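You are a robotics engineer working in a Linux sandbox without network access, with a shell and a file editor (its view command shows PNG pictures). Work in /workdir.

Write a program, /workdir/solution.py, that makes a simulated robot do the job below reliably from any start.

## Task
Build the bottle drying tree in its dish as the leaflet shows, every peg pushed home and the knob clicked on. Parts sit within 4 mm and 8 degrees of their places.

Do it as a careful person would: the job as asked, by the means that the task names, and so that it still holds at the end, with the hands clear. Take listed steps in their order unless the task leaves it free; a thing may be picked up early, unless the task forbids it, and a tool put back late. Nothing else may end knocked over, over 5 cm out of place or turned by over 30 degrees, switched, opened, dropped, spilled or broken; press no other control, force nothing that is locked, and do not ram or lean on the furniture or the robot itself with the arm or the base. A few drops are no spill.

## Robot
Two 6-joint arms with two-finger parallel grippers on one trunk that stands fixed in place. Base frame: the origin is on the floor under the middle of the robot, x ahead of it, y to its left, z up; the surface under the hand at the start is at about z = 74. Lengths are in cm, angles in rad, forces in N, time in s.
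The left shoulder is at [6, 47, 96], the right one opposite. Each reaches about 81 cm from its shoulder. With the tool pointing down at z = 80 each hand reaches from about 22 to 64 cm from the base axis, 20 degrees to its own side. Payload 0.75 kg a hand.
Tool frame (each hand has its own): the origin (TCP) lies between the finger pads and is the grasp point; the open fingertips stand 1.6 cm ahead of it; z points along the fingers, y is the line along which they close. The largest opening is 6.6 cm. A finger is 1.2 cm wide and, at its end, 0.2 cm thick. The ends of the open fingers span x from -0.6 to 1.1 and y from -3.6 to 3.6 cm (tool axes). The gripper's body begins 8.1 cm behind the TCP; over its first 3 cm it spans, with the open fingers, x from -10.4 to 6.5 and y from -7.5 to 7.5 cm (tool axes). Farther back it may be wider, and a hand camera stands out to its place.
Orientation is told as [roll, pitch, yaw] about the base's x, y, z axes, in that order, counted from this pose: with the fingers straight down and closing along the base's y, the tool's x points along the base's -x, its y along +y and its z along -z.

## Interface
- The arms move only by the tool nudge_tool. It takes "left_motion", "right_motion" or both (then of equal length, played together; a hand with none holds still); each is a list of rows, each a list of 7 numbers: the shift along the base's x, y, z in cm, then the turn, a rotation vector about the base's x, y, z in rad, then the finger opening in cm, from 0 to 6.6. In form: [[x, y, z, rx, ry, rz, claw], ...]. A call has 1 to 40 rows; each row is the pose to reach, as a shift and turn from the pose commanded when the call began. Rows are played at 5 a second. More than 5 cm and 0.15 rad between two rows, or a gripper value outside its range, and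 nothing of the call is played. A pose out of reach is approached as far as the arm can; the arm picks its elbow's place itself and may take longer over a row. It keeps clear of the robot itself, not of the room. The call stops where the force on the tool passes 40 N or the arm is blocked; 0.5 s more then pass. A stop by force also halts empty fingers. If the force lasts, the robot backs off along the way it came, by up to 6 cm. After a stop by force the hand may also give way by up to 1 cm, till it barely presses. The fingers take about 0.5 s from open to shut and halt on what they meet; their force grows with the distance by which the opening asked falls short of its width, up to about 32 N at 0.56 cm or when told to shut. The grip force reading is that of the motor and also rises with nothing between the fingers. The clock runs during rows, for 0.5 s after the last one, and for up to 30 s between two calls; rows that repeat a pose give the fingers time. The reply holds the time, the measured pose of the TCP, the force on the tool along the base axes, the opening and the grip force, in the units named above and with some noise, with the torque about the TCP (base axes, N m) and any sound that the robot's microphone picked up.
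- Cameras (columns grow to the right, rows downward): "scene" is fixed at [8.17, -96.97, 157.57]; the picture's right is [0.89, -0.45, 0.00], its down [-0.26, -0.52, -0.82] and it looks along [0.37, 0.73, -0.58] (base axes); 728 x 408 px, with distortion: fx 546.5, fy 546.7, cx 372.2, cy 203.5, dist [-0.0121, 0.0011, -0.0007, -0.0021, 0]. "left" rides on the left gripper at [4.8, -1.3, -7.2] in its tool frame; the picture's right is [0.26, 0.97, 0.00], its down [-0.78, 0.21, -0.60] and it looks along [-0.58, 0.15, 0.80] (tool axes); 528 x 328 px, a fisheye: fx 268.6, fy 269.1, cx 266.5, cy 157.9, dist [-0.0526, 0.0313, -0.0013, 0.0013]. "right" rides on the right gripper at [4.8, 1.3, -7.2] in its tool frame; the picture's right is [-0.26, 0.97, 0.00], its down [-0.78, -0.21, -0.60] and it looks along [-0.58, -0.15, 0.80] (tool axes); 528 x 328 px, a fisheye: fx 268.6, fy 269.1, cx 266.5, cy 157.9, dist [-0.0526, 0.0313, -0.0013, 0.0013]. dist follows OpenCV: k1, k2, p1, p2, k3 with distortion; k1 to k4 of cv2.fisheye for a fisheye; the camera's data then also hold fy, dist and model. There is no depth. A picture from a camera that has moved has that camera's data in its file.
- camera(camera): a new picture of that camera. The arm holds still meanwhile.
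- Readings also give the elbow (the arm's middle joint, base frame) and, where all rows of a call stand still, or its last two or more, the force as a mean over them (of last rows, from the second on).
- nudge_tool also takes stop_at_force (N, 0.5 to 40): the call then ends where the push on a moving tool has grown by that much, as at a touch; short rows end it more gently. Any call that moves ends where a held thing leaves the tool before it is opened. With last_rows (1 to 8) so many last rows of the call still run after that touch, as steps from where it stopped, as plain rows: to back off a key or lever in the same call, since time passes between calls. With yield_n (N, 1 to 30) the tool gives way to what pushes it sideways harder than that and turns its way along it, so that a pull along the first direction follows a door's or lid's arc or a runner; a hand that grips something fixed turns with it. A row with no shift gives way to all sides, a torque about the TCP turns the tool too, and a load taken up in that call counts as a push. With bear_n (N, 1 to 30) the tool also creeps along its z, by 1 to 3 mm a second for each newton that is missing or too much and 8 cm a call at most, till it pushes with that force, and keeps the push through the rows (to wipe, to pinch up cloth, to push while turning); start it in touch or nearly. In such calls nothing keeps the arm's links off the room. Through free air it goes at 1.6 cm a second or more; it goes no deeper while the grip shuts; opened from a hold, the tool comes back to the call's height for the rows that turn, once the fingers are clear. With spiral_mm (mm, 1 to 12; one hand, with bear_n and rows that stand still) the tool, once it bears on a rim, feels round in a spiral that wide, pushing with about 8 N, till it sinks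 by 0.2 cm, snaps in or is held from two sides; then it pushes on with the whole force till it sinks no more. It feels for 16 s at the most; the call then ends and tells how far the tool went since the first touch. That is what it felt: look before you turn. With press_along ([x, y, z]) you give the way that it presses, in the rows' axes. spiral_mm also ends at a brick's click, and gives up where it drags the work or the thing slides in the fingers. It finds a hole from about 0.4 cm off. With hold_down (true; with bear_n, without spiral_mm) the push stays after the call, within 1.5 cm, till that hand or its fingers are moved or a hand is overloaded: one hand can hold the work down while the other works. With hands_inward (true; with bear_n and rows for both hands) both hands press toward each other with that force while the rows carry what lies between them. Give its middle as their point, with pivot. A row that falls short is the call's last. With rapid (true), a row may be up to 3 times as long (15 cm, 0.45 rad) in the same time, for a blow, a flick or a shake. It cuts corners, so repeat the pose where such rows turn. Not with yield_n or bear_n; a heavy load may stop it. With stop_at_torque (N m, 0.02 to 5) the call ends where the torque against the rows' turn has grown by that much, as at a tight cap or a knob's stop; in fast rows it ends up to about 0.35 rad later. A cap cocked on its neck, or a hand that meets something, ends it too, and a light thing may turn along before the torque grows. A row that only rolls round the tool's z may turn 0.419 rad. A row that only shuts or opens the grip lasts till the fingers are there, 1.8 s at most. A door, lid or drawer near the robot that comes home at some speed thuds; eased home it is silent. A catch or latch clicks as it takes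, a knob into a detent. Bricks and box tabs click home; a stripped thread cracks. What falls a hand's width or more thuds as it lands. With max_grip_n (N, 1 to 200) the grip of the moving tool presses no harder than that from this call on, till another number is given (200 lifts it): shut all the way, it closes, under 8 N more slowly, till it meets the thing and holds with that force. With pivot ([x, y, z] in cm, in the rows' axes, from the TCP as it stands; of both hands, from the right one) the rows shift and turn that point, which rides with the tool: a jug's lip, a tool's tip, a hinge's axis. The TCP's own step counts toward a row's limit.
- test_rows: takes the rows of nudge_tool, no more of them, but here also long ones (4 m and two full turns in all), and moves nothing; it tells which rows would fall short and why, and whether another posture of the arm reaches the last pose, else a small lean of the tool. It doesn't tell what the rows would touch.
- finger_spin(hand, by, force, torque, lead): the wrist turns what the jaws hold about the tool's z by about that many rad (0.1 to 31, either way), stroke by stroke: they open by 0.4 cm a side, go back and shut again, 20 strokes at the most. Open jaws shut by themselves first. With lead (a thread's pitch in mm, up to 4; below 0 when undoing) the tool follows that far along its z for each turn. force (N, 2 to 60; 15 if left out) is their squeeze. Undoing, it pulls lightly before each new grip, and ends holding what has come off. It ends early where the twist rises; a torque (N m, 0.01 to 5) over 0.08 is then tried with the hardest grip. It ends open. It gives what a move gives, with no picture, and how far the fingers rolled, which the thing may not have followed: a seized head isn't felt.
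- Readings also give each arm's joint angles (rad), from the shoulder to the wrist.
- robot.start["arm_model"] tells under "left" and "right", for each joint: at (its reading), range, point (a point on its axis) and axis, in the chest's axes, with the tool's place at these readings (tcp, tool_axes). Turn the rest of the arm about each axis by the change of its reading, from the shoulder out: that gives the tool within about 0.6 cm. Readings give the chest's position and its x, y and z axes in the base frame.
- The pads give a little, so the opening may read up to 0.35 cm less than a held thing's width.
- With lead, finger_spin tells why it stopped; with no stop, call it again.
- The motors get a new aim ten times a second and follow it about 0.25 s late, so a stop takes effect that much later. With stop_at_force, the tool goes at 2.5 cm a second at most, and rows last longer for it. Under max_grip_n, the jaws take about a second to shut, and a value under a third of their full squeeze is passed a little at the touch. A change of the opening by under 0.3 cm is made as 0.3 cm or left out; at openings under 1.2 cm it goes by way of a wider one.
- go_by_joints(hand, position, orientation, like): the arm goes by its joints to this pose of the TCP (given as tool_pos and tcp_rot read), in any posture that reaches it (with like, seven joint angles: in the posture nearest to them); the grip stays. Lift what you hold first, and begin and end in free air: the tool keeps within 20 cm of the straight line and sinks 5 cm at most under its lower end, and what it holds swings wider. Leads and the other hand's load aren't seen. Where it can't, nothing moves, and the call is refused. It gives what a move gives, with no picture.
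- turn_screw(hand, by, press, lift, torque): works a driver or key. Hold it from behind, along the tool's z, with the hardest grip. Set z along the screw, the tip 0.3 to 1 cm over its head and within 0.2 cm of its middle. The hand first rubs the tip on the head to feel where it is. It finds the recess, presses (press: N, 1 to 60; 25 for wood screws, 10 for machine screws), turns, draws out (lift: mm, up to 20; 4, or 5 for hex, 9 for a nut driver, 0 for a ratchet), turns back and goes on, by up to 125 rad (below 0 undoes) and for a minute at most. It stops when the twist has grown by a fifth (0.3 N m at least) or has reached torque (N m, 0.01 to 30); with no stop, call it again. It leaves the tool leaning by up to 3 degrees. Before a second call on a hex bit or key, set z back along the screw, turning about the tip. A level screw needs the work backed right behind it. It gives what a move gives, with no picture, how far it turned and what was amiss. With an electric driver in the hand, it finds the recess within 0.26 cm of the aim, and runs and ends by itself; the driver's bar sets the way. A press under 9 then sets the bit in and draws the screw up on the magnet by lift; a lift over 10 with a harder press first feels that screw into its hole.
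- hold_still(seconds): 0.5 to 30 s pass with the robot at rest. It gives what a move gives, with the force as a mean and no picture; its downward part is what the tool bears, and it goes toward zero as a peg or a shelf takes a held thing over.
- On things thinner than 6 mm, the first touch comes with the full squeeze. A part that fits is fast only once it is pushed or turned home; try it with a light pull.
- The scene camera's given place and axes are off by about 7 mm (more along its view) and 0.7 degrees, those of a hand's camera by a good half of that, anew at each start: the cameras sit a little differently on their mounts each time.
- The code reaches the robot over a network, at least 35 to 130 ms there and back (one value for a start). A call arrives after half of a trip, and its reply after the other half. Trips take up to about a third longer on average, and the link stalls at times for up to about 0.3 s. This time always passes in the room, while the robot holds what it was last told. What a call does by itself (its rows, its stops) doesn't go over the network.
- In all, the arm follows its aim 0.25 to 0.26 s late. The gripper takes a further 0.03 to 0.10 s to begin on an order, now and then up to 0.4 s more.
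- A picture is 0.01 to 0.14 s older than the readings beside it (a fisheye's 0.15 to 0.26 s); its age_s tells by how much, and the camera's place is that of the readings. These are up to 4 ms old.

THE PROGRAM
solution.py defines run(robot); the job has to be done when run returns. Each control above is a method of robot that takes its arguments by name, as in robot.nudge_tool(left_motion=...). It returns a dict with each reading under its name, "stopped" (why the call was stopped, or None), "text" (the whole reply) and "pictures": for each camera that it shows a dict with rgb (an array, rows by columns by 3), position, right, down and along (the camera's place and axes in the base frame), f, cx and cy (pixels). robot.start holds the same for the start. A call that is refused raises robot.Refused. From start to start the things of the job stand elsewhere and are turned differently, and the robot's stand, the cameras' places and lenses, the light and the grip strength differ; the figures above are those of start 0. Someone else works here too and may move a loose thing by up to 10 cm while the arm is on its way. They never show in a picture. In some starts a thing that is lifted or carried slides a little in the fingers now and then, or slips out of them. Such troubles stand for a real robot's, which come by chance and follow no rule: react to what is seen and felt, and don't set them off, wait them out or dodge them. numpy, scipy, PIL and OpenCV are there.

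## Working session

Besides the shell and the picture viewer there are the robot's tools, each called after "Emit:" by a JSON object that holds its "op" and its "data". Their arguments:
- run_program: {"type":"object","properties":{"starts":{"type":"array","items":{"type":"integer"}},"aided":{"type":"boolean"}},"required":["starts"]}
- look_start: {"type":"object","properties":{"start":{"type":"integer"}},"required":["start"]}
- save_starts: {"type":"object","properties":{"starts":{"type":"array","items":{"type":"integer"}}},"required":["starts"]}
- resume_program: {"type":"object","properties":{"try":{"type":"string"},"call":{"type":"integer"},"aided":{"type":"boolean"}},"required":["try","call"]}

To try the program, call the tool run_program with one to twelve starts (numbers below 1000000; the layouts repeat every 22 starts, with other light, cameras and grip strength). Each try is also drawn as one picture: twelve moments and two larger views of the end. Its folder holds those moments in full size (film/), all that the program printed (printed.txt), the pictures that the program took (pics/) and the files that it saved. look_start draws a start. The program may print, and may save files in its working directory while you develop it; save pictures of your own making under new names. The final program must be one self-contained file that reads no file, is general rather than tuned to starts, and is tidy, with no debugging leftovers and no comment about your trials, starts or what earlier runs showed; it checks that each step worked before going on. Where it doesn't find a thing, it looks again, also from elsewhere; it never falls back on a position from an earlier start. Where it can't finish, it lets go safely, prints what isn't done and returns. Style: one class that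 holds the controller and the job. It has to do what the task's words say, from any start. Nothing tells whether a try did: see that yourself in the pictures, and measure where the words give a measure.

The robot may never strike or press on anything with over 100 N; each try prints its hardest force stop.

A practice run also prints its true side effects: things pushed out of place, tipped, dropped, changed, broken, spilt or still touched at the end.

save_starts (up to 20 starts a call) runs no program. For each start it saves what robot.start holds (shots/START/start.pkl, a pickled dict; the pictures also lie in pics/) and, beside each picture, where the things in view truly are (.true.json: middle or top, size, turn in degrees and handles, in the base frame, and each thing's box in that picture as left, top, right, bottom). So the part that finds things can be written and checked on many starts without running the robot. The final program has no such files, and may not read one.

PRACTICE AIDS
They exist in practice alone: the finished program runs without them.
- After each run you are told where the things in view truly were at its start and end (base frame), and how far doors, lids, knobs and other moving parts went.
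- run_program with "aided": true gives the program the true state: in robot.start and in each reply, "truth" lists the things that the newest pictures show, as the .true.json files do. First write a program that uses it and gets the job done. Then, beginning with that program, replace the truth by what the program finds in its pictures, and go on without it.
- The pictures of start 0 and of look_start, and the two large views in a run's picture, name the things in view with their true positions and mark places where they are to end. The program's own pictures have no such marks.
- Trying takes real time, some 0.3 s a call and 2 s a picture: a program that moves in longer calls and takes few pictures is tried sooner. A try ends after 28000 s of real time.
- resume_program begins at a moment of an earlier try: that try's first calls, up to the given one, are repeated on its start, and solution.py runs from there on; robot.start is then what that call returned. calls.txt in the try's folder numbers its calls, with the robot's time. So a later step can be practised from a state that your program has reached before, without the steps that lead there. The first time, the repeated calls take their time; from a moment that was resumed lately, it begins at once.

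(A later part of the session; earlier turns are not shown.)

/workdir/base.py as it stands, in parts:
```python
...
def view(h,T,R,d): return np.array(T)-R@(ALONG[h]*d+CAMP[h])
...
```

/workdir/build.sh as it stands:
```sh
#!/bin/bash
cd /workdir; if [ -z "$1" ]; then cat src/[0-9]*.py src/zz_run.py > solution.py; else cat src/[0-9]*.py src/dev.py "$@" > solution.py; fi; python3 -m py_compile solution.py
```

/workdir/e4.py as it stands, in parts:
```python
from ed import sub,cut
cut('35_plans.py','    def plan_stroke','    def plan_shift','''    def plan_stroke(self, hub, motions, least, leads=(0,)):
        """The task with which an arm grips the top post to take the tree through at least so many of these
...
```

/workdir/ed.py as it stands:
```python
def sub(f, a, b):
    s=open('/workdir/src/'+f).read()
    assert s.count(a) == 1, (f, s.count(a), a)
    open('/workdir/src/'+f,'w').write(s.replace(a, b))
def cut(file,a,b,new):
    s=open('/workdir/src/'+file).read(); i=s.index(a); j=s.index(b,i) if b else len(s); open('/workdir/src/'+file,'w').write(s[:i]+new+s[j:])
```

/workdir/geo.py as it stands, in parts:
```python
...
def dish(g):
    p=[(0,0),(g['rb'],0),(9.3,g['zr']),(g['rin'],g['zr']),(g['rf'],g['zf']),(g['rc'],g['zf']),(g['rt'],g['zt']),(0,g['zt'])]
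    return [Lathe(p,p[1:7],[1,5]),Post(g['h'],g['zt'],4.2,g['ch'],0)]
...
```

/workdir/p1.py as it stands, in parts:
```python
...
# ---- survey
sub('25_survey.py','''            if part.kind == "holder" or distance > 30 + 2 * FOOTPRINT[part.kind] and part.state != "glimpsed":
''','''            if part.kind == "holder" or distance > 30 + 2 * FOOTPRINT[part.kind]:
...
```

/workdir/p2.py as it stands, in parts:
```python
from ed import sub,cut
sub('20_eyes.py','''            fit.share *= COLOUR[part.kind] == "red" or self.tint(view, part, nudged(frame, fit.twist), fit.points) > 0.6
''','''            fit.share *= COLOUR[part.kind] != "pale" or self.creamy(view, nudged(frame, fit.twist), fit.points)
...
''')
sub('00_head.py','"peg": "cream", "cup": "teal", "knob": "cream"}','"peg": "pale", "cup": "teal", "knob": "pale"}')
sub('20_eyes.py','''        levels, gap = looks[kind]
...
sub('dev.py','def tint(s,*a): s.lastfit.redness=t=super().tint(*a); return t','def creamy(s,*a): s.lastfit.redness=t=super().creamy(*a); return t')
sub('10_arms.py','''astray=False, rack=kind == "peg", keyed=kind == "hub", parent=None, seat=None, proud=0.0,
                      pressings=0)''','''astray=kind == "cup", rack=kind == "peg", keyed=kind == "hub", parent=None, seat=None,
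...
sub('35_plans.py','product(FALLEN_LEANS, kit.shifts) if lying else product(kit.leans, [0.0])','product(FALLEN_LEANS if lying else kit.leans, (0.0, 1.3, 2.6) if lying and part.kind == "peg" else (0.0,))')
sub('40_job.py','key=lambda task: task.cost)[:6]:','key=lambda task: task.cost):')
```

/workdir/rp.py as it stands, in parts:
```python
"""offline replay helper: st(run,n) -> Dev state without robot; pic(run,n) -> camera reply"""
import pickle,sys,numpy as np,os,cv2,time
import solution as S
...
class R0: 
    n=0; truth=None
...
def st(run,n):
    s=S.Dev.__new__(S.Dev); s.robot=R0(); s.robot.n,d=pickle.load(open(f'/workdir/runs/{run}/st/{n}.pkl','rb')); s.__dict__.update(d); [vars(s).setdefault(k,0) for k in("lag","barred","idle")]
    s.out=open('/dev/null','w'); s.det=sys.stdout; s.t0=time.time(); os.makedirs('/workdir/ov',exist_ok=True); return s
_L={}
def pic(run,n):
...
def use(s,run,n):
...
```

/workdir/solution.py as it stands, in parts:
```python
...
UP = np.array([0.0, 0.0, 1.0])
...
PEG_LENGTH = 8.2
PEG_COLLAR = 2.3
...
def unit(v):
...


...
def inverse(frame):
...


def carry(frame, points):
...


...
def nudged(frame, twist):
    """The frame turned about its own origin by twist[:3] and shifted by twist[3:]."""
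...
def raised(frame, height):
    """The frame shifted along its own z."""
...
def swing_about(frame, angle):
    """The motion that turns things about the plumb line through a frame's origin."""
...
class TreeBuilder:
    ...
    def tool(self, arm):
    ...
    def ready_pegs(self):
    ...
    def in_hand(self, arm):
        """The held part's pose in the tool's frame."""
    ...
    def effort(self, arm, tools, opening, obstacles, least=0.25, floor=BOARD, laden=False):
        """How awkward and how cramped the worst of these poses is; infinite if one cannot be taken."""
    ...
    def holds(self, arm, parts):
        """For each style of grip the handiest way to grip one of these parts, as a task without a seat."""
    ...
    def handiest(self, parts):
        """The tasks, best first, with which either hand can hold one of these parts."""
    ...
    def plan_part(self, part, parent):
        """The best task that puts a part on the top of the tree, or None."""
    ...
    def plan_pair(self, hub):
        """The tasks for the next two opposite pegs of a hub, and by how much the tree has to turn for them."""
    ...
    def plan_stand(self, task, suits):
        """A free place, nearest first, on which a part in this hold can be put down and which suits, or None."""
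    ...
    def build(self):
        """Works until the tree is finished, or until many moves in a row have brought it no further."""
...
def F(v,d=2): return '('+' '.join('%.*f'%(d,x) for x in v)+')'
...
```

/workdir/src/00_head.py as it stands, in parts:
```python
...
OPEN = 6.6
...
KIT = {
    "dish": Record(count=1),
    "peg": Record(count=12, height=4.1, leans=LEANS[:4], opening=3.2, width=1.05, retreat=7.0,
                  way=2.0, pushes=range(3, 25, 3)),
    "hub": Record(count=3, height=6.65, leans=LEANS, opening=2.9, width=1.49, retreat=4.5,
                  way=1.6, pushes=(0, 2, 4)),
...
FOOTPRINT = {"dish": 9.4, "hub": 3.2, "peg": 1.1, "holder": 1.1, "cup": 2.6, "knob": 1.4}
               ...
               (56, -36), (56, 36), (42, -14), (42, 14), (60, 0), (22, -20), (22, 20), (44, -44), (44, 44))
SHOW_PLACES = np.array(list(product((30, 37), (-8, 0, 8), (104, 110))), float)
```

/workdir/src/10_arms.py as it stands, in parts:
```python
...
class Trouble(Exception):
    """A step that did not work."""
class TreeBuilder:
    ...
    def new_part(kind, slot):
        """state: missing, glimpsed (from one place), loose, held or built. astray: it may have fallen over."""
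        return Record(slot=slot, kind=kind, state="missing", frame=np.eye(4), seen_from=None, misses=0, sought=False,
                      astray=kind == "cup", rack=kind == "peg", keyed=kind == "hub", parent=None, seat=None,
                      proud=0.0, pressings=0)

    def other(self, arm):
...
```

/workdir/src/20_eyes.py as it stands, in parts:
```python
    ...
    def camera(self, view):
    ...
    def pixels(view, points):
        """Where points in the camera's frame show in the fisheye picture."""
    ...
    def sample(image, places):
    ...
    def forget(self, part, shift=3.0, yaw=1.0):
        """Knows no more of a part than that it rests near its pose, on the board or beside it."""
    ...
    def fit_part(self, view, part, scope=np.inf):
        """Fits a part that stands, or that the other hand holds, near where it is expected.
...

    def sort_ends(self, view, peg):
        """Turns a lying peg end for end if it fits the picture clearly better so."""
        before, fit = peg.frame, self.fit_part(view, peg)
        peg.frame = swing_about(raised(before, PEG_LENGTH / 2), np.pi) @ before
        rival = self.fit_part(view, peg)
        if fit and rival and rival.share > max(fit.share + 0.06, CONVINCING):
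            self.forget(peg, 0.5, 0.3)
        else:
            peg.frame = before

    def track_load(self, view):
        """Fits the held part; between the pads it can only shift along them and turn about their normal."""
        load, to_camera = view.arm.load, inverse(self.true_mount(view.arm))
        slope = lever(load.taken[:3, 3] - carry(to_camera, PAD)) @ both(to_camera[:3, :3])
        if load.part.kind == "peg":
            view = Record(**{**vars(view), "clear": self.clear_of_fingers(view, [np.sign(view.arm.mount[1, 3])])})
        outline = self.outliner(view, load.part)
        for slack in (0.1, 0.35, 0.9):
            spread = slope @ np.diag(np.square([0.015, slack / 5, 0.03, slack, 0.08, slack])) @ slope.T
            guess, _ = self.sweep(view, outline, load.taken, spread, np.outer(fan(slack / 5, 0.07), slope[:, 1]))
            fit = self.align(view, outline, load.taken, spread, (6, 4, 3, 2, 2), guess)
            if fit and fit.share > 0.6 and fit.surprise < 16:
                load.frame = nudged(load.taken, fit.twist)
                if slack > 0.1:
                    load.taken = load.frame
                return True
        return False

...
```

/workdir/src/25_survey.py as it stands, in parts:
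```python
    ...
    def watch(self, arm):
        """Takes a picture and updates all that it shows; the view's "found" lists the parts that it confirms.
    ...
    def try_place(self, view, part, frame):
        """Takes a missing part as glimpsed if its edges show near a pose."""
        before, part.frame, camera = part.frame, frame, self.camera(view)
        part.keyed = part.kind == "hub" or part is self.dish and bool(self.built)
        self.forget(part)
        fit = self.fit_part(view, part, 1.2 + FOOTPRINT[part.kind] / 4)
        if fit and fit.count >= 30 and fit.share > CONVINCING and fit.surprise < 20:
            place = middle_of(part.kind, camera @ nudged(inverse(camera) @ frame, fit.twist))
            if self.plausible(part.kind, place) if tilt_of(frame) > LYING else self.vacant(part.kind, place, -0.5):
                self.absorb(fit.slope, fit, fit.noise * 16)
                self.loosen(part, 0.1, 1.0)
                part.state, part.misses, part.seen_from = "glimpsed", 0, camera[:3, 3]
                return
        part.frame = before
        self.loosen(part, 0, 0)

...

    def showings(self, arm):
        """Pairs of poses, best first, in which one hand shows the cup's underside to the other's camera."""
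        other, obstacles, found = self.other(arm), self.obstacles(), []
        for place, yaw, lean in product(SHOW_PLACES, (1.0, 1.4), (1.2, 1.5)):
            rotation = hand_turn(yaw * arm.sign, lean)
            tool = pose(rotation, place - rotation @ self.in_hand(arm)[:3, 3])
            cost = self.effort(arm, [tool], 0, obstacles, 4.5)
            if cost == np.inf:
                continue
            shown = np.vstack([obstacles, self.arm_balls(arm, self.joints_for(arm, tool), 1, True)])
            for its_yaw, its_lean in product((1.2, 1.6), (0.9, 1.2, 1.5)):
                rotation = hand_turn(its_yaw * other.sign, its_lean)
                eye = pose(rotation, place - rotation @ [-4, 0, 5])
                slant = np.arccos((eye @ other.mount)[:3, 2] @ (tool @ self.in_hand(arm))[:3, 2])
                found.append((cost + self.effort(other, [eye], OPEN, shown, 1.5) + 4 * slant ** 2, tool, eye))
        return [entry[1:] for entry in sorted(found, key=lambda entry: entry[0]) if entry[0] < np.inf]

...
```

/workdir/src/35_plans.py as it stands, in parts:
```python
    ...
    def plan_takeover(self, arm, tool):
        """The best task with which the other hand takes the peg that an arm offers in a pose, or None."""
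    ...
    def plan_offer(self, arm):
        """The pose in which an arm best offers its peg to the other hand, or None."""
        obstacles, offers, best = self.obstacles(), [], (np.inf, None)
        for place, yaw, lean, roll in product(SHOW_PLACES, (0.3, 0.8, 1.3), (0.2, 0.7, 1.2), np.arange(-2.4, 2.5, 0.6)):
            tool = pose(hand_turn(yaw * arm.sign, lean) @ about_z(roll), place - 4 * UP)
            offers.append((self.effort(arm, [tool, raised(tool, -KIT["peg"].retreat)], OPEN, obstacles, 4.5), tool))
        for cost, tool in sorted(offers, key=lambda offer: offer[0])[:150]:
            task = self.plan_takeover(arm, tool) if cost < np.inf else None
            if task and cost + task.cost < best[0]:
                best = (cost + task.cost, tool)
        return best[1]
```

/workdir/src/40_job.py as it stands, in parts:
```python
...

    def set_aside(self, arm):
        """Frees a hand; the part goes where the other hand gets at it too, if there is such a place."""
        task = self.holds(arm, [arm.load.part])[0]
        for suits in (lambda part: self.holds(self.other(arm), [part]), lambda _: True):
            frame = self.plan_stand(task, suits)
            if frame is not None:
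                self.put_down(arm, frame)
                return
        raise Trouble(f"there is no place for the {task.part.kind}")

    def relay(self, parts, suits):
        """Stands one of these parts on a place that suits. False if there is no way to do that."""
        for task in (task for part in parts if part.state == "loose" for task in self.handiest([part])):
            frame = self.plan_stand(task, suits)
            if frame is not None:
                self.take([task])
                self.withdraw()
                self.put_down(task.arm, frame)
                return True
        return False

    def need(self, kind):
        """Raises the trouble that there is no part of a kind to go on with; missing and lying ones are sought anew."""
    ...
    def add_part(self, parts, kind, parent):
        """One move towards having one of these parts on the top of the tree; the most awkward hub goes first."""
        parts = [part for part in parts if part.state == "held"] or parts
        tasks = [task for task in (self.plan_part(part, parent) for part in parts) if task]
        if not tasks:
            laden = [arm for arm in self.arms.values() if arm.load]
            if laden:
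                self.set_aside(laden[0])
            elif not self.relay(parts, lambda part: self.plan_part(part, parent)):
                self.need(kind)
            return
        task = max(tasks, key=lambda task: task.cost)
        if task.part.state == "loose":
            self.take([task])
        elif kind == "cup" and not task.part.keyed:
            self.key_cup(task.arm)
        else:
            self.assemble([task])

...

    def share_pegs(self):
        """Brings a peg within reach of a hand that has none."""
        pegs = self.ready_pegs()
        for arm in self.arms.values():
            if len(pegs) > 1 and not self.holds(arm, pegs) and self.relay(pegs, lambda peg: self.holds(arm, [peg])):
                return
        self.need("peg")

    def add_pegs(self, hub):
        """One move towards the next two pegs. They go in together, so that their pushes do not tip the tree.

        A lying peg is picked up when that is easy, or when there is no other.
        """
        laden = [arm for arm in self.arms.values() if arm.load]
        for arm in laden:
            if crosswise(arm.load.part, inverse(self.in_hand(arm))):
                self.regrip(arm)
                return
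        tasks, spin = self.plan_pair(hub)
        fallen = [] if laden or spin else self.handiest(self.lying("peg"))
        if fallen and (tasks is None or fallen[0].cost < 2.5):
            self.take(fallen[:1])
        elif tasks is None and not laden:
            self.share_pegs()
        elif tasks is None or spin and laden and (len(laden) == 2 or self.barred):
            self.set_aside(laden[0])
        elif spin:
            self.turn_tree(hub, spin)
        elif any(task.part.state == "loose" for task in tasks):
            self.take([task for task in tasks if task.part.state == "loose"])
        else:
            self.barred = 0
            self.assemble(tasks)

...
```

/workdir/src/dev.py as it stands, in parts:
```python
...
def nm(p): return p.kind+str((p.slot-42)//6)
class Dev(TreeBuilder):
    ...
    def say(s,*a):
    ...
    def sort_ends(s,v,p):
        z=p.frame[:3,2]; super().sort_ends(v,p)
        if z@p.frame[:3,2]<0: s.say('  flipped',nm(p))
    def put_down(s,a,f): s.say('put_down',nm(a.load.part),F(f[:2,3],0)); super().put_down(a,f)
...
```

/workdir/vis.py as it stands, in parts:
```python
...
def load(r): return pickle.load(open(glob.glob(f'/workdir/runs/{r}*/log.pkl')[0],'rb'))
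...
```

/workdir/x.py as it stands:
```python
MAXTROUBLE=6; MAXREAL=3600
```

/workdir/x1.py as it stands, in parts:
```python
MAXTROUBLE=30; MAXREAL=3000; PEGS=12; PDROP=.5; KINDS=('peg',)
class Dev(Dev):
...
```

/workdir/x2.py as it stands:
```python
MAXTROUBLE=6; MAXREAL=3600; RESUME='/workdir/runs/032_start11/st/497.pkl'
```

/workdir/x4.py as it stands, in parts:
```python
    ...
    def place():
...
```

```bash
cd /workdir; cat > p3.py <<'E'
from ed import sub,cut
cut('20_eyes.py','    def sort_ends','    def track_load','''    def bulge(self, view, frame, height):
        """How clearly a collar stands out from a peg, in a frame as the camera sees it, near a height along it."""
        across = unit(np.cross(frame[:3, 2], frame[:3, 3])) * np.linspace(0.6, 0.95, 6)[:, None]
        axis = carry(frame, np.outer(height + np.linspace(-1.1, 1.1, 23), UP))[:, None]
        flanks = [self.pixels(view, axis + side * across) for side in (1, -1)]
        shades = [self.sample(view.colour["pale"], flank).mean(1) for flank in flanks if self.sample(view.clear, flank).all()]
        if not shades:
            return np.nan
        return np.mean([shade[6:-6] - np.maximum(shade[:-12], shade[12:]) for shade in shades], 0).max()

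    def sort_ends(self, view, peg):
        """Gathers on which half of a lying peg its collar shows, and turns it end for end if that is the far one."""
        fit = self.fit_part(view, peg)
        if not fit or fit.share < 0.5:
            return
        frame = nudged(inverse(self.camera(view)) @ peg.frame, fit.twist)
        near, far = (self.bulge(view, frame, height) for height in (PEG_COLLAR + 0.15, PEG_LENGTH - PEG_COLLAR - 0.15))
        peg.collar = 0.8 * peg.collar + np.nan_to_num(near - far) * 20 / np.linalg.norm(frame[:3, 3])
        if peg.collar < -0.05:
            peg.frame, peg.collar = swing_about(raised(peg.frame, PEG_LENGTH / 2), np.pi) @ peg.frame, -peg.collar
            self.forget(peg, 0.5, 0.3)

''')
sub('10_arms.py','proud=0.0, pressings=0)','proud=0.0, pressings=0, collar=0.0)')
sub('25_survey.py','part.state, part.misses, part.seen_from = "glimpsed", 0, camera[:3, 3]','part.state, part.misses, part.collar, part.seen_from = "glimpsed", 0, 0.0, camera[:3, 3]')
cut('40_job.py','    def set_aside','    def relay','''    def set_aside(self, arm, *wishes):
        """Frees a hand; the part goes on a place that suits one of the wishes, or else on any."""
        task = self.holds(arm, [arm.load.part])[0]
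        for suits in (*wishes, lambda _: True):
            frame = self.plan_stand(task, suits)
            if frame is not None:
                self.put_down(arm, frame)
                return
        raise Trouble(f"there is no place for the {task.part.kind}")

''')
cut('40_job.py','    def share_pegs','    def add_pegs','')
sub('40_job.py','''        A lying peg is picked up when that is easy, or when there is no other.
        """
''','''        A lying peg is picked up when that is easy, or when there is no other. A hand that has no peg within its
        reach gets one stood there by the other.
        """
        def suits(peg):
            return all(self.holds(arm, [peg]) for arm in self.arms.values()) and self.plan_pair(hub)[0]

''')
sub('40_job.py','''            self.share_pegs()
        elif tasks is None or spin and laden and (len(laden) == 2 or self.barred):
            self.set_aside(laden[0])''','''            if not self.relay(self.ready_pegs(), suits):
                self.need("peg")
        elif tasks is None or spin and laden and (len(laden) == 2 or self.barred):
            self.set_aside(laden[0], suits)''')
sub('40_job.py','''        parts = [part for part in parts if part.state == "held"] or parts
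''','''        def suits(part):
            return self.plan_part(part, parent)

        parts = [part for part in parts if part.state == "held"] or parts
''')
sub('40_job.py','''            elif not self.relay(parts, lambda part: self.plan_part(part, parent)):''','''            elif not self.relay(parts, suits):''')
sub('40_job.py','''                self.set_aside(laden[0])
''','''                self.set_aside(laden[0], *[suits] * (laden[0].load.part in parts))
''')
sub('dev.py',"if z@p.frame[:3,2]<0: s.say('  flipped',nm(p))","v.txt.append('collar %.2f'%p.collar)\n        if z@p.frame[:3,2]<0: s.say('  flipped',nm(p),'%.2f'%p.collar)")
E
python3 p3.py; ./build.sh x1.py; sed -i 's/for k in("lag","barred","idle")\]/for k in("lag","barred","idle")]; [vars(p).setdefault("collar",0.) for p in s.parts]/' rp.py; cat > t4.py <<'E'
from rp import *
from solution import *
run='037_start5'
for n in (473,551,572):
  s=st(run,n); hub=[p for p in s.built if p.kind=='hub'][-1]; t0=time.time()
  suits=lambda peg: all(s.holds(a,[peg]) for a in s.arms.values()) and s.plan_pair(hub)[0]
  for t in s.handiest(s.ready_pegs())[:2]:
    f=s.plan_stand(t,suits); print(n,t.arm.name,nm(t.part),f is not None and f[:3,3],time.time()-t0)
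s=st('037_start3',525); 
for n in (527,531): s.watch(use(s,'037_start3',n)); print(s.parts[12].frame[:3,2],s.parts[12].collar)
E
python3 t4.py | cut -c1-250
```

```text
473 right peg9 [ 41.65 -10.15  75.  ] 0.7414560317993164
551 right peg9 [37.61 -6.27 75.  ] 1.275245189666748
551 right peg9 False 2.065321922302246
572 right peg9 [37.61 -6.13 75.  ] 1.2795171737670898
572 right peg9 [37.61 -6.13 75.  ] 2.4449167251586914
[527]   flipped peg12 0.34
[527]   see r collar 0.34 | Xcup16 n73 sh0.00 r0.0 su0 d0.00  | knob17 n45 sh0.93 r1.0 su1 d0.02 
[-0.87  0.5  -0.04] 0.3371312838130993
[531]   see r collar 0.87 | Xcup16 n53 sh0.26 r0.0 su15 d0.00 
[-0.86  0.51 -0.06] 0.8685631563272669
```

```bash
cd /workdir; sed 's/KINDS=(.peg.,)/KINDS=("hub","cup","knob")/; s/PDROP=.5/PDROP=.85/; s/MAXREAL=3000/MAXREAL=2000/' x1.py > x2.py; cat > b2.sh <<'E'
./build.sh x2.py; sed -i 's/and len(pegs) < 4:/and False:/; s/for kind in ("hub", "peg", "cup", "knob")/for kind in ("hub", "cup", "knob")/' solution.py; python3 -m py_compile solution.py
E
bash b2.sh; grep -c "and False:" solution.py
```

```text
1
```

Emit:
{"op": "run_program", "data": {"starts": [0,2,4,6], "aided": true}}

```text
start 0: the program ran to its end; ended at 368 s after 223 calls; force stops 0; side effects: tree cup on the floor; picture: runs/038_start0/film.png
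truly, at the start (base frame, cm): bottle tree dish middle [49.5, -4.3, 77.1], turned -78.0 degrees; bottle tree hub middle [56.3, 17.0, 78.5], turned 88.0 degrees; bottle peg middle [41.3, 24.0, 79.1], turned -90.0 degrees; bottle peg middle [49.8, 23.9, 79.1], turned -90.0 degrees; bottle peg middle [58.3, 23.9, 79.1], turned -90.0 degrees; bottle peg middle [41.3, 30.0, 79.1], turned -90.0 degrees; bottle tree hub middle [56.5, -22.1, 78.5], turned -90.0 degrees; bottle peg middle [49.8, 29.9, 79.1], turned -90.0 degrees; bottle peg middle [58.3, 29.9, 79.1], turned -90.0 degrees; bottle peg middle [41.0, -33.0, 79.1], turned -90.0 degrees; bottle peg middle [49.5, -33.1, 79.1], turned -90.0 degrees; bottle tree hub middle [43.6, 14.1, 78.5], turned -105.0 degrees; bottle peg middle [58.0, -33.1, 79.1], turned -90.0 degrees; bottle peg middle [40.9, -39.0, 79.1], turned -90.0 degrees; bottle peg middle [49.4, -39.1, 79.1], turned -90.0 degrees; bottle peg middle [57.9, -39.1, 79.1], turned -90.0 degrees
truly, at the end (base frame, cm): bottle tree dish middle [48.3, -4.9, 77.1], turned -79.0 degrees; bottle tree hub middle [48.3, -4.9, 81.1], turned 11.0 degrees; bottle peg middle [41.3, 24.0, 79.1], turned -90.0 degrees; bottle peg middle [49.8, 23.9, 79.1], turned -90.0 degrees; bottle peg middle [58.3, 23.9, 79.1], turned -90.0 degrees; bottle peg middle [41.3, 30.0, 79.1], turned -90.0 degrees; bottle tree hub middle [48.2, -4.8, 91.9], turned 11.0 degrees; bottle peg middle [49.8, 29.9, 79.1], turned -90.0 degrees; bottle peg middle [58.3, 29.9, 79.1], turned -90.0 degrees; bottle peg middle [41.0, -33.0, 79.1], turned -90.0 degrees; bottle peg middle [49.5, -33.1, 79.1], turned -90.0 degrees; bottle tree hub middle [48.3, -4.8, 86.5], turned 146.0 degrees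; bottle peg middle [58.0, -33.1, 79.1], turned -90.0 degrees; bottle peg middle [40.9, -39.0, 79.1], turned -90.0 degrees; bottle peg middle [49.4, -39.1, 79.1], turned -90.0 degrees; bottle peg middle [57.9, -39.1, 79.1], turned -90.0 degrees

start 2: the program ran to its end; ended at 273 s after 168 calls; force stops 0; side effects: tree hub3 on the floor; picture: runs/038_start2/film.png
truly, at the start (base frame, cm): bottle tree dish middle [57.1, 4.7, 77.1], turned -91.0 degrees; bottle tree hub middle [59.9, 24.5, 78.5], turned 95.0 degrees; bottle peg middle [46.4, 33.3, 79.1], turned -91.0 degrees; bottle peg middle [54.9, 33.2, 79.1], turned -91.0 degrees; bottle peg middle [63.4, 33.2, 79.1], turned -91.0 degrees; bottle peg middle [46.5, 39.3, 79.1], turned -91.0 degrees; bottle tree hub middle [40.1, -14.1, 78.5], turned -17.0 degrees; bottle peg middle [55.0, 39.2, 79.1], turned -91.0 degrees; bottle peg middle [63.5, 39.2, 79.1], turned -91.0 degrees; bottle peg middle [45.8, -23.7, 79.1], turned -91.0 degrees; bottle peg middle [54.3, -23.8, 79.1], turned -91.0 degrees; bottle tree hub middle [41.4, 22.5, 78.5], turned 115.0 degrees; bottle peg middle [62.8, -23.8, 79.1], turned -91.0 degrees; bottle peg middle [45.8, -29.7, 79.1], turned -91.0 degrees; bottle peg middle [54.3, -29.8, 79.1], turned -91.0 degrees; bottle peg middle [62.8, -29.8, 79.1], turned -91.0 degrees
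truly, at the end (base frame, cm): bottle tree dish middle [54.7, 5.6, 77.1], turned -90.0 degrees; bottle tree hub middle [54.7, 5.5, 86.5], turned 135.0 degrees; bottle peg middle [46.4, 33.3, 79.1], turned -91.0 degrees; bottle peg middle [54.9, 33.2, 79.1], turned -91.0 degrees; bottle peg middle [63.4, 33.2, 79.1], turned -91.0 degrees; bottle peg middle [46.5, 39.3, 79.1], turned -91.0 degrees; bottle tree hub middle [54.7, 5.5, 81.1], turned 180.0 degrees; bottle peg middle [63.5, 39.2, 79.1], turned -91.0 degrees; bottle peg middle [45.8, -23.7, 79.1], turned -91.0 degrees; bottle peg middle [54.3, -23.8, 79.1], turned -91.0 degrees; bottle tree hub middle [-39.6, 7.3, 3.0], turned 20.0 degrees; bottle peg middle [62.8, -23.8, 79.1], turned -91.0 degrees; bottle peg middle [45.8, -29.7, 79.1], turned -91.0 degrees; bottle peg middle [54.3, -29.8, 79.1], turned -91.0 degrees; bottle peg middle [62.8, -29.8, 79.1], turned -91.0 degrees; teal stopper cup middle [61.8, -14.5, 77.4], turned 71.0 degrees

start 4: the program ran to its end; ended at 1336 s after 774 calls; force stops 0; side effects: none; picture: runs/038_start4/film.png
truly, at the start (base frame, cm): bottle tree dish middle [37.0, 9.0, 77.1], turned -90.0 degrees; bottle tree hub middle [41.5, 26.5, 78.5], turned -90.0 degrees; bottle peg middle [26.0, 37.5, 79.1], turned -90.0 degrees; bottle peg middle [34.5, 37.5, 79.1], turned -90.0 degrees; bottle peg middle [43.0, 37.5, 79.1], turned -90.0 degrees; bottle peg middle [26.0, 43.5, 79.1], turned -90.0 degrees; bottle tree hub middle [41.5, -8.5, 78.5], turned -90.0 degrees; bottle peg middle [34.5, 43.5, 79.1], turned -90.0 degrees; bottle peg middle [43.0, 43.5, 79.1], turned -90.0 degrees; bottle peg middle [26.0, -19.5, 79.1], turned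 -90.0 degrees; bottle peg middle [34.5, -19.5, 79.1], turned -90.0 degrees; bottle tree hub middle [23.3, 24.7, 78.5], turned 3.0 degrees; bottle peg middle [43.0, -19.5, 79.1], turned -90.0 degrees; bottle peg middle [26.0, -25.5, 79.1], turned -90.0 degrees; bottle peg middle [34.5, -25.5, 79.1], turned -90.0 degrees; bottle peg middle [43.0, -25.5, 79.1], turned -90.0 degrees
truly, at the end (base frame, cm): bottle tree dish middle [37.0, 9.0, 77.1], turned -90.0 degrees; bottle tree hub middle [36.9, 9.0, 86.5], turned -44.0 degrees; bottle peg middle [26.0, 37.5, 79.1], turned -90.0 degrees; bottle peg middle [34.5, 37.5, 79.1], turned -90.0 degrees; bottle peg middle [43.0, 37.5, 79.1], turned -90.0 degrees; bottle peg middle [26.0, 43.5, 79.1], turned -90.0 degrees; bottle tree hub middle [33.3, 5.3, 78.2], turned -106.0 degrees; bottle peg middle [34.5, 43.5, 79.1], turned -90.0 degrees; bottle peg middle [43.0, 43.5, 79.1], turned -90.0 degrees; bottle peg middle [26.0, -19.5, 79.1], turned -90.0 degrees; bottle peg middle [34.5, -19.5, 79.1], turned -90.0 degrees; bottle tree hub middle [37.0, 9.0, 81.1], turned 0.0 degrees; bottle peg middle [43.0, -19.5, 79.1], turned -90.0 degrees; bottle peg middle [26.0, -25.5, 79.1], turned -90.0 degrees; bottle peg middle [34.5, -25.5, 79.1], turned -90.0 degrees; bottle peg middle [43.0, -25.5, 79.1], turned -90.0 degrees
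Not in place: 1 x hub, 1 x cup, 1 x knob.

start 6: the program ran to its end; ended at 1452 s after 902 calls; force stops 0; side effects: tree cup is still touched; picture: runs/038_start6/film.png
truly, at the start (base frame, cm): bottle tree dish middle [42.7, -12.4, 77.1], turned -90.0 degrees; bottle tree hub middle [42.2, 8.7, 78.5], turned -17.0 degrees; bottle peg middle [31.7, 16.1, 79.1], turned -90.0 degrees; bottle peg middle [40.2, 16.1, 79.1], turned -90.0 degrees; bottle peg middle [48.7, 16.1, 79.1], turned -90.0 degrees; bottle peg middle [31.7, 22.1, 79.1], turned -90.0 degrees; bottle tree hub middle [38.6, -32.7, 78.5], turned -82.0 degrees; bottle peg middle [40.2, 22.1, 79.1], turned -90.0 degrees; bottle peg middle [48.7, 22.1, 79.1], turned -90.0 degrees; bottle peg middle [31.6, -40.9, 79.1], turned -90.0 degrees; bottle peg middle [40.1, -40.9, 79.1], turned -90.0 degrees; bottle tree hub middle [26.1, -3.9, 78.5], turned 36.0 degrees; bottle peg middle [48.6, -40.9, 79.1], turned -90.0 degrees; bottle peg middle [31.6, -46.9, 79.1], turned -90.0 degrees; bottle peg middle [40.1, -46.9, 79.1], turned -90.0 degrees; bottle peg middle [48.6, -46.9, 79.1], turned -90.0 degrees
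truly, at the end (base frame, cm): bottle tree dish middle [42.7, -12.0, 77.1], turned -91.0 degrees; bottle tree hub middle [42.7, -12.0, 81.1], turned -92.0 degrees; bottle peg middle [31.7, 16.1, 79.1], turned -90.0 degrees; bottle peg middle [40.2, 16.1, 79.1], turned -90.0 degrees; bottle peg middle [48.7, 16.1, 79.1], turned -90.0 degrees; bottle peg middle [31.7, 22.1, 79.1], turned -90.0 degrees; bottle tree hub middle [42.6, -12.0, 86.5], turned -137.0 degrees; bottle peg middle [40.2, 22.1, 79.1], turned -90.0 degrees; bottle peg middle [48.7, 22.1, 79.1], turned -90.0 degrees; bottle peg middle [31.6, -40.9, 79.1], turned -90.0 degrees; bottle peg middle [40.1, -40.9, 79.1], turned -90.0 degrees; bottle tree hub middle [42.6, -11.9, 91.9], turned -1.0 degrees; bottle peg middle [48.6, -40.9, 79.1], turned -90.0 degrees; bottle peg middle [31.6, -46.9, 79.1], turned -90.0 degrees; bottle peg middle [40.1, -46.9, 79.1], turned -90.0 degrees; bottle peg middle [48.6, -46.9, 79.1], turned -90.0 degrees
```

```bash
cd /workdir; for k in 0 2 4 6; do echo == $k; cut -c1-190 runs/038_start$k/dev.txt | grep -v "  press\|  leave\|  seat\|move@\|  key\|LOST\|slipped out" | uniq | head -48; done
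```

```text
== 0
[44] search: unfound [] dish0(49 -4) hub13(56 -22) hub14(56 17) hub15(43 14) cup16(33 -12) knob17(37 -26)
[58]   got l hub14 off (0.18 0.02 0.42) (-0 0 0) w 1.48
[59] assemble@58 l hub14 c0.2 t=91
[100]   DOWN ['cup(32.7 -12.4 76.8) t21 y163']
[111] assemble@110 l hub15 c0.0 t=179
[113] DROP hub15 (42 7 89)
[114]   DOWN ['hub(43.6 9.6 78.0) t65 y-128']
[118] search: unfound [] dish0(48 -5) hub13(56 -22) hub15(40 10) cup16(33 -12) knob17(37 -26)
[118] take@114 left hub15 lean 1.30 s6.7 c0.9 (40.2 10.5 76.4)(0.86 -0.22 0.46) T(-0.3 0.1 0.0)y-1t65
[127]   DOWN ['hub(43.6 9.6 78.0) t65 y-127']
[128] assemble@127 l hub15 c0.1 t=205
[154]   DOWN ['cup(32.7 -12.4 76.8) t21 y163']
[164] assemble@163 r hub13 c0.0 t=262
[167] DROP hub13 (51 -8 97)
[168]   DOWN ['hub(59.1 -20.3 78.0) t65 y173', 'cup(32.7 -12.4 76.8) t21 y163']
[172] search: unfound [] dish0(48 -5) hub13(60 -17) cup16(33 -12) knob17(37 -26)
[172] take@168 right hub13 lean 0.80 s6.7 c0.9 (60.2 -17.5 76.6)(-0.45 -0.78 0.44) T(-0.5 0.1 0.1)y43t65
[181]   DOWN ['hub(59.0 -20.2 78.1) t65 y171', 'cup(32.7 -12.4 76.8) t21 y163']
[182] assemble@181 r hub13 c0.4 t=297
[219]   DOWN ['cup(32.7 -12.3 76.9) t22 y163']
[222]   !! None thud
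[222] DROP cup16 (27 -9 103)
[223] FLOOR
[223] END t=368 real 447 {'cup': 1, 'knob': 1} pegs 0 proud max -9.00 z(81.1 86.5 91.9 3.0) true yaws -79 11 146 11 dish moved 1.3 -1
== 2
[36] search: unfound [] dish0(58 5) hub13(60 25) hub14(40 -14) hub15(42 23) cup16(62 -15) knob17(40 -27)
[51] assemble@50 l hub14 c0.2 t=74
[53] DROP hub14 (55 -0 89)
[54]   DOWN ['hub(42.4 -10.1 78.0) t65 y-37']
[67] search: unfound [] dish0(58 5) hub13(60 25) hub14(45 -9) hub15(42 23) cup16(62 -15) knob17(40 -27)
[67] take@54 right hub14 lean 0.80 s6.7 c2.8 (45.3 -8.7 76.7)(-0.78 -0.45 0.43) T(0.1 -0.2 0.2)y43t65
[76]   DOWN ['hub(42.4 -10.3 78.0) t64 y-35']
[77] assemble@76 r hub14 c1.6 t=125
[128] assemble@127 l hub13 c0.2 t=211
[165] assemble@164 l hub15 c0.0 t=270
[167]   !! None thud
[167] DROP hub15 (44 18 89)
[168]   !! None thud
[168] FLOOR
[168] END t=273 real 316 {'hub': 1, 'cup': 1, 'knob': 1} pegs 0 proud max -9.00 z(3.0 81.1 86.5) true yaws -90 180 135 dish moved 2.6 1
== 4
[67] search: unfound [] dish0(38 9) hub13(42 -9) hub14(24 25) hub15(42 27) cup16(33 -5) knob17(23 -13)
[82] assemble@81 r hub13 c0.2 t=136
[84] DROP hub13 (39 7 90)
[124] search: unfound ['hub13'] dish0(37 9) hub14(24 25) hub15(42 27) cup16(33 -5) knob17(23 -13)
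[134] assemble@133 l hub14 c0.0 t=230
[162]   DOWN ['hub(33.3 5.3 78.2) t122 y-106']
[172] assemble@171 l hub15 c0.0 t=333
[199] TROUBLE a hub is not to be found step/add_part/need
[238] search: unfound ['hub13'] dish0(38 9) cup16(33 -5) knob17(23 -13)
[238] TROUBLE a hub is not to be found step/add_part/need
[276] search: unfound ['hub13'] dish0(38 9) cup16(33 -5) knob17(23 -13)
[276] TROUBLE a hub is not to be found step/add_part/need
[282]   gone hub13 glimpsed (39 -8)
[318] search: unfound ['hub13'] dish0(38 9) cup16(33 -5) knob17(23 -13)
[318] TROUBLE a hub is not to be found step/add_part/need
[328] search: unfound [] dish0(38 9) hub13(36 3) cup16(33 -5) knob17(23 -13)
[328] TROUBLE no hub can be brought to its seat step/add_part/need
[334] search: unfound [] dish0(38 9) hub13(36 3) cup16(33 -5) knob17(23 -13)
[334] TROUBLE no hub can be brought to its seat step/add_part/need
[372] search: unfound ['hub13'] dish0(38 9) cup16(33 -5) knob17(23 -13)
[372] TROUBLE a hub is not to be found step/add_part/need
[410] search: unfound ['hub13'] dish0(38 9) cup16(33 -5) knob17(23 -13)
[410] TROUBLE a hub is not to be found step/add_part/need
[448] search: unfound ['hub13'] dish0(38 9) cup16(33 -5) knob17(23 -13)
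[448] TROUBLE a hub is not to be found step/add_part/need
[486] search: unfound ['hub13'] dish0(38 9) cup16(33 -5) knob17(23 -13)
[486] TROUBLE a hub is not to be found step/add_part/need
[524] search: unfound ['hub13'] dish0(38 9) cup16(33 -5) knob17(23 -13)
[524] TROUBLE a hub is not to be found step/add_part/need
[528] search: unfound [] dish0(38 9) hub13(36 3) cup16(33 -5) knob17(23 -13)
[528] TROUBLE no hub can be brought to its seat step/add_part/need
[566] search: unfound ['hub13'] dish0(38 9) cup16(33 -5) knob17(23 -13)
[566] TROUBLE a hub is not to be found step/add_part/need
[574] search: unfound [] dish0(38 9) hub13(36 3) cup16(33 -5) knob17(23 -13)
[574] TROUBLE no hub can be brought to its seat step/add_part/need
[580] search: unfound [] dish0(38 9) hub13(36 3) cup16(33 -5) knob17(23 -13)
[580] TROUBLE no hub can be brought to its seat step/add_part/need
[584] search: unfound [] dish0(38 9) hub13(36 3) cup16(33 -5) knob17(23 -13)
[584] TROUBLE no hub can be brought to its seat step/add_part/need
[588] search: unfound [] dish0(38 9) hub13(36 3) cup16(33 -5) knob17(23 -13)
[588] TROUBLE no hub can be brought to its seat step/add_part/need
[592] search: unfound [] dish0(38 9) hub13(36 3) cup16(33 -5) knob17(23 -13)
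[592] TROUBLE no hub can be brought to its seat step/add_part/need
[602] search: unfound [] dish0(38 9) hub13(36 3) cup16(33 -5) knob17(23 -13)
[602] TROUBLE no hub can be brought to its seat step/add_part/need
[640] search: unfound ['hub13'] dish0(38 9) cup16(33 -5) knob17(23 -13)
[640] TROUBLE a hub is not to be found step/add_part/need
[646] search: unfound [] dish0(38 9) hub13(36 3) cup16(33 -5) knob17(23 -13)
== 6
[44] search: unfound [] dish0(43 -13) hub13(38 -33) hub14(42 9) hub15(26 -4) cup16(26 -15) knob17(25 -30)
[59] assemble@58 r hub14 c0.0 t=94
[61] DROP hub14 (44 -1 86)
[67] search: unfound [] dish0(43 -13) hub13(38 -33) hub14(43 5) hub15(26 -4) cup16(26 -15) knob17(25 -30)
[78] assemble@77 r hub14 c0.0 t=127
[129] assemble@128 r hub13 c0.0 t=211
[131] DROP hub13 (44 -19 93)
[136] search: unfound [] dish0(43 -12) hub13(42 -26) hub15(26 -4) cup16(26 -15) knob17(25 -30)
[146] assemble@145 r hub13 c0.0 t=234
[183] assemble@182 r hub15 c0.0 t=295
[185] DROP hub15 (38 -8 97)
[186]   DOWN ['hub(32.8 -2.5 78.0) t65 y19']
[190] search: unfound [] dish0(43 -12) hub15(35 -5) cup16(26 -15) knob17(25 -30)
[190] take@186 right hub15 lean 1.00 s6.7 c0.8 (34.9 -5.0 76.5)(-0.60 0.67 0.44) T(-0.0 -0.2 0.0)y-1t65
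[199]   DOWN ['hub(32.8 -2.4 78.0) t65 y20']
[200] assemble@199 r hub15 c0.0 t=324
[240] DROP cup16 (24 -13 89)
[279] search: unfound ['cup16'] dish0(43 -12) knob17(25 -30)
[279] TROUBLE a cup is not to be found step/add_part/need
[287] search: unfound [] dish0(43 -12) cup16(21 -13) knob17(25 -30)
[287] TROUBLE no cup can be brought to its seat step/add_part/need
[297]   gone cup16 glimpsed (20 -9)
[331] search: unfound ['cup16'] dish0(43 -12) knob17(25 -30)
[331] TROUBLE a cup is not to be found step/add_part/need
[344]   gone cup16 glimpsed (20 -6)
[382] search: unfound ['cup16'] dish0(43 -12) knob17(25 -30)
[382] TROUBLE a cup is not to be found step/add_part/need
[398]   gone cup16 glimpsed (23 -12)
[426] search: unfound ['cup16'] dish0(43 -12) knob17(25 -30)
[426] TROUBLE a cup is not to be found step/add_part/need
[434] search: unfound [] dish0(43 -12) cup16(21 -13) knob17(25 -30)
[434] TROUBLE no cup can be brought to its seat step/add_part/need
[478] search: unfound ['cup16'] dish0(43 -12) knob17(25 -30)
[478] TROUBLE a cup is not to be found step/add_part/need
[482] search: unfound [] dish0(43 -12) cup16(20 -11) knob17(25 -30)
[482] take@478 right cup16 lean 1.00 s4.1 c0.8 (20.2 -11.0 75.7)(0.90 -0.01 0.44) 
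[485] TROUBLE the cup is not where it was step/add_part/take/keep_in_sight/expect
[494]   gone cup16 glimpsed (20 -10)
[503]   gone cup16 glimpsed (20 -5)
[521]   gone cup16 glimpsed (23 -12)
[549] search: unfound ['cup16'] dish0(43 -12) knob17(25 -30)
[549] TROUBLE a cup is not to be found step/add_part/need
[557] search: unfound [] dish0(43 -12) cup16(21 -12) knob17(25 -30)
[557] TROUBLE no cup can be brought to its seat step/add_part/need
[601] search: unfound ['cup16'] dish0(43 -12) knob17(25 -30)
[601] TROUBLE a cup is not to be found step/add_part/need
[609]   gone cup16 glimpsed (16 -6)
[619]   gone cup16 glimpsed (20 -6)
```

```bash
cd /workdir; cat > p3.py <<'E'
from ed import sub,cut
sub('00_head.py','SHOW_PLACES = np.array(list(product((30, 37), (-8, 0, 8), (104, 110))), float)','SHOW_PLACES = np.array(list(product((30, 37, 44), (-8, 0, 8), (104, 110))), float)')
sub('25_survey.py','''    def showings(self, arm):''','''    def overhang(self, place):
        """The cost of holding a part out in front of the dish, where the table ends."""
        return 0.25 * max(self.dish.frame[0, 3] - FOOTPRINT["dish"] - place[0], 0)

    def showings(self, arm):''')
sub('25_survey.py','cost = self.effort(arm, [tool], 0, obstacles, 4.5)','cost = self.effort(arm, [tool], 0, obstacles, 4.5) + self.overhang(place)')
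sub('35_plans.py','''            offers.append((self.effort(arm, [tool, raised(tool, -KIT["peg"].retreat)], OPEN, obstacles, 4.5), tool))
''','''            cost = self.effort(arm, [tool, raised(tool, -KIT["peg"].retreat)], OPEN, obstacles, 4.5)
            offers.append((cost + self.overhang(place), tool))
''')
E
python3 p3.py; ./build.sh x.py; cat > t4.py <<'E'
from rp import *
from solution import *
import glob,re
for run in sorted(r.split('/')[-1] for r in glob.glob('/workdir/runs/034_*'))+['037_start1','037_start3','037_start8']:
    for n in sorted(int(f[:-4]) for f in os.listdir(f'/workdir/runs/{run}/st'))[-6:]:
        s=st(run,n); A=[a for a in s.arms.values() if a.load and a.load.part.kind=='cup' and not a.load.part.keyed]
        if A:
            a=A[0]; t0=time.time(); S=s.showings(a); print(run,F(s.dish.frame[:2,3],0),a.name,len(S),[F((t@s.in_hand(a))[:3,3],0)+'%d'%np.degrees(np.arccos((e@s.other(a).mount)[:3,2]@(t@s.in_hand(a))[:3,2])) for t,e in S[:3]],'%.1f'%(time.time()-t0)); break
for run,n in (('037_start1',197),('037_start1',528),('037_start1',669),('037_start3',229),('037_start3',535),('037_start5',458),('037_start8',399)):
    s=st(run,n); a=[a for a in s.arms.values() if a.load][0]; t0=time.time(); tool=s.plan_offer(a); t=s.plan_takeover(a,tool); print(run,F(s.dish.frame[:2,3],0),len(s.built),F(tool[:3,3],0),'%.1f'%t.cost,'%.1f'%(time.time()-t0))
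E
python3 t4.py; awk 'length>120 {print FILENAME": "FNR": "length}' src/[0-9]*.py
```

```text
034_start13 (37 -2) right 315 ['(30 -8 110)17', '(30 0 110)17', '(37 -8 110)17'] 0.1
034_start15 (47 -4) right 337 ['(44 -8 110)17', '(44 0 110)17', '(44 8 110)17'] 0.1
034_start16 (49 -10) right 337 ['(44 -8 110)15', '(44 0 110)15', '(44 8 110)15'] 0.1
034_start17 (46 -8) right 360 ['(37 -8 104)15', '(37 -8 110)15', '(37 0 104)15'] 0.1
034_start18 (49 -8) right 348 ['(44 -8 110)17', '(44 0 110)17', '(44 8 110)17'] 0.1
034_start19 (45 3) right 364 ['(37 -8 110)23', '(37 0 110)23', '(37 8 104)23'] 0.1
034_start5 (47 3) right 356 ['(44 -8 110)23', '(44 0 110)23', '(44 8 110)23'] 0.1
034_start6 (41 -10) right 285 ['(37 -8 110)15', '(37 0 110)15', '(44 -8 110)15'] 0.1
037_start1 (50 8) left 360 ['(44 -8 110)17', '(44 0 104)17', '(44 0 110)17'] 0.1
037_start3 (48 5) right 334 ['(44 -8 110)32', '(44 0 110)32', '(44 8 110)32'] 0.1
037_start8 (46 -6) right 350 ['(37 -8 110)15', '(37 0 104)15', '(37 0 110)15'] 0.1
037_start1 (50 8) 3 (44 -8 106) 3.0 5.5
037_start1 (50 8) 11 (44 0 100) 2.7 5.6
037_start1 (49 7) 13 (44 0 106) 3.2 5.2
037_start3 (48 5) 3 (44 0 106) 3.0 4.7
037_start3 (48 5) 11 (44 -8 100) 8.0 4.9
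037_start5 (47 4) 11 (44 -8 106) 3.0 5.9
037_start8 (47 -7) 8 (44 0 106) 3.3 5.3
src/00_head.py: 368: 122
src/15_room.py: 87: 125
src/20_eyes.py: 199: 121
src/20_eyes.py: 285: 124
src/20_eyes.py: 297: 129
src/20_eyes.py: 337: 126
src/20_eyes.py: 395: 126
src/25_survey.py: 14: 123
src/25_survey.py: 129: 122
src/25_survey.py: 171: 126
src/30_hands.py: 342: 121
src/35_plans.py: 23: 126
src/35_plans.py: 31: 122
src/35_plans.py: 98: 123
```

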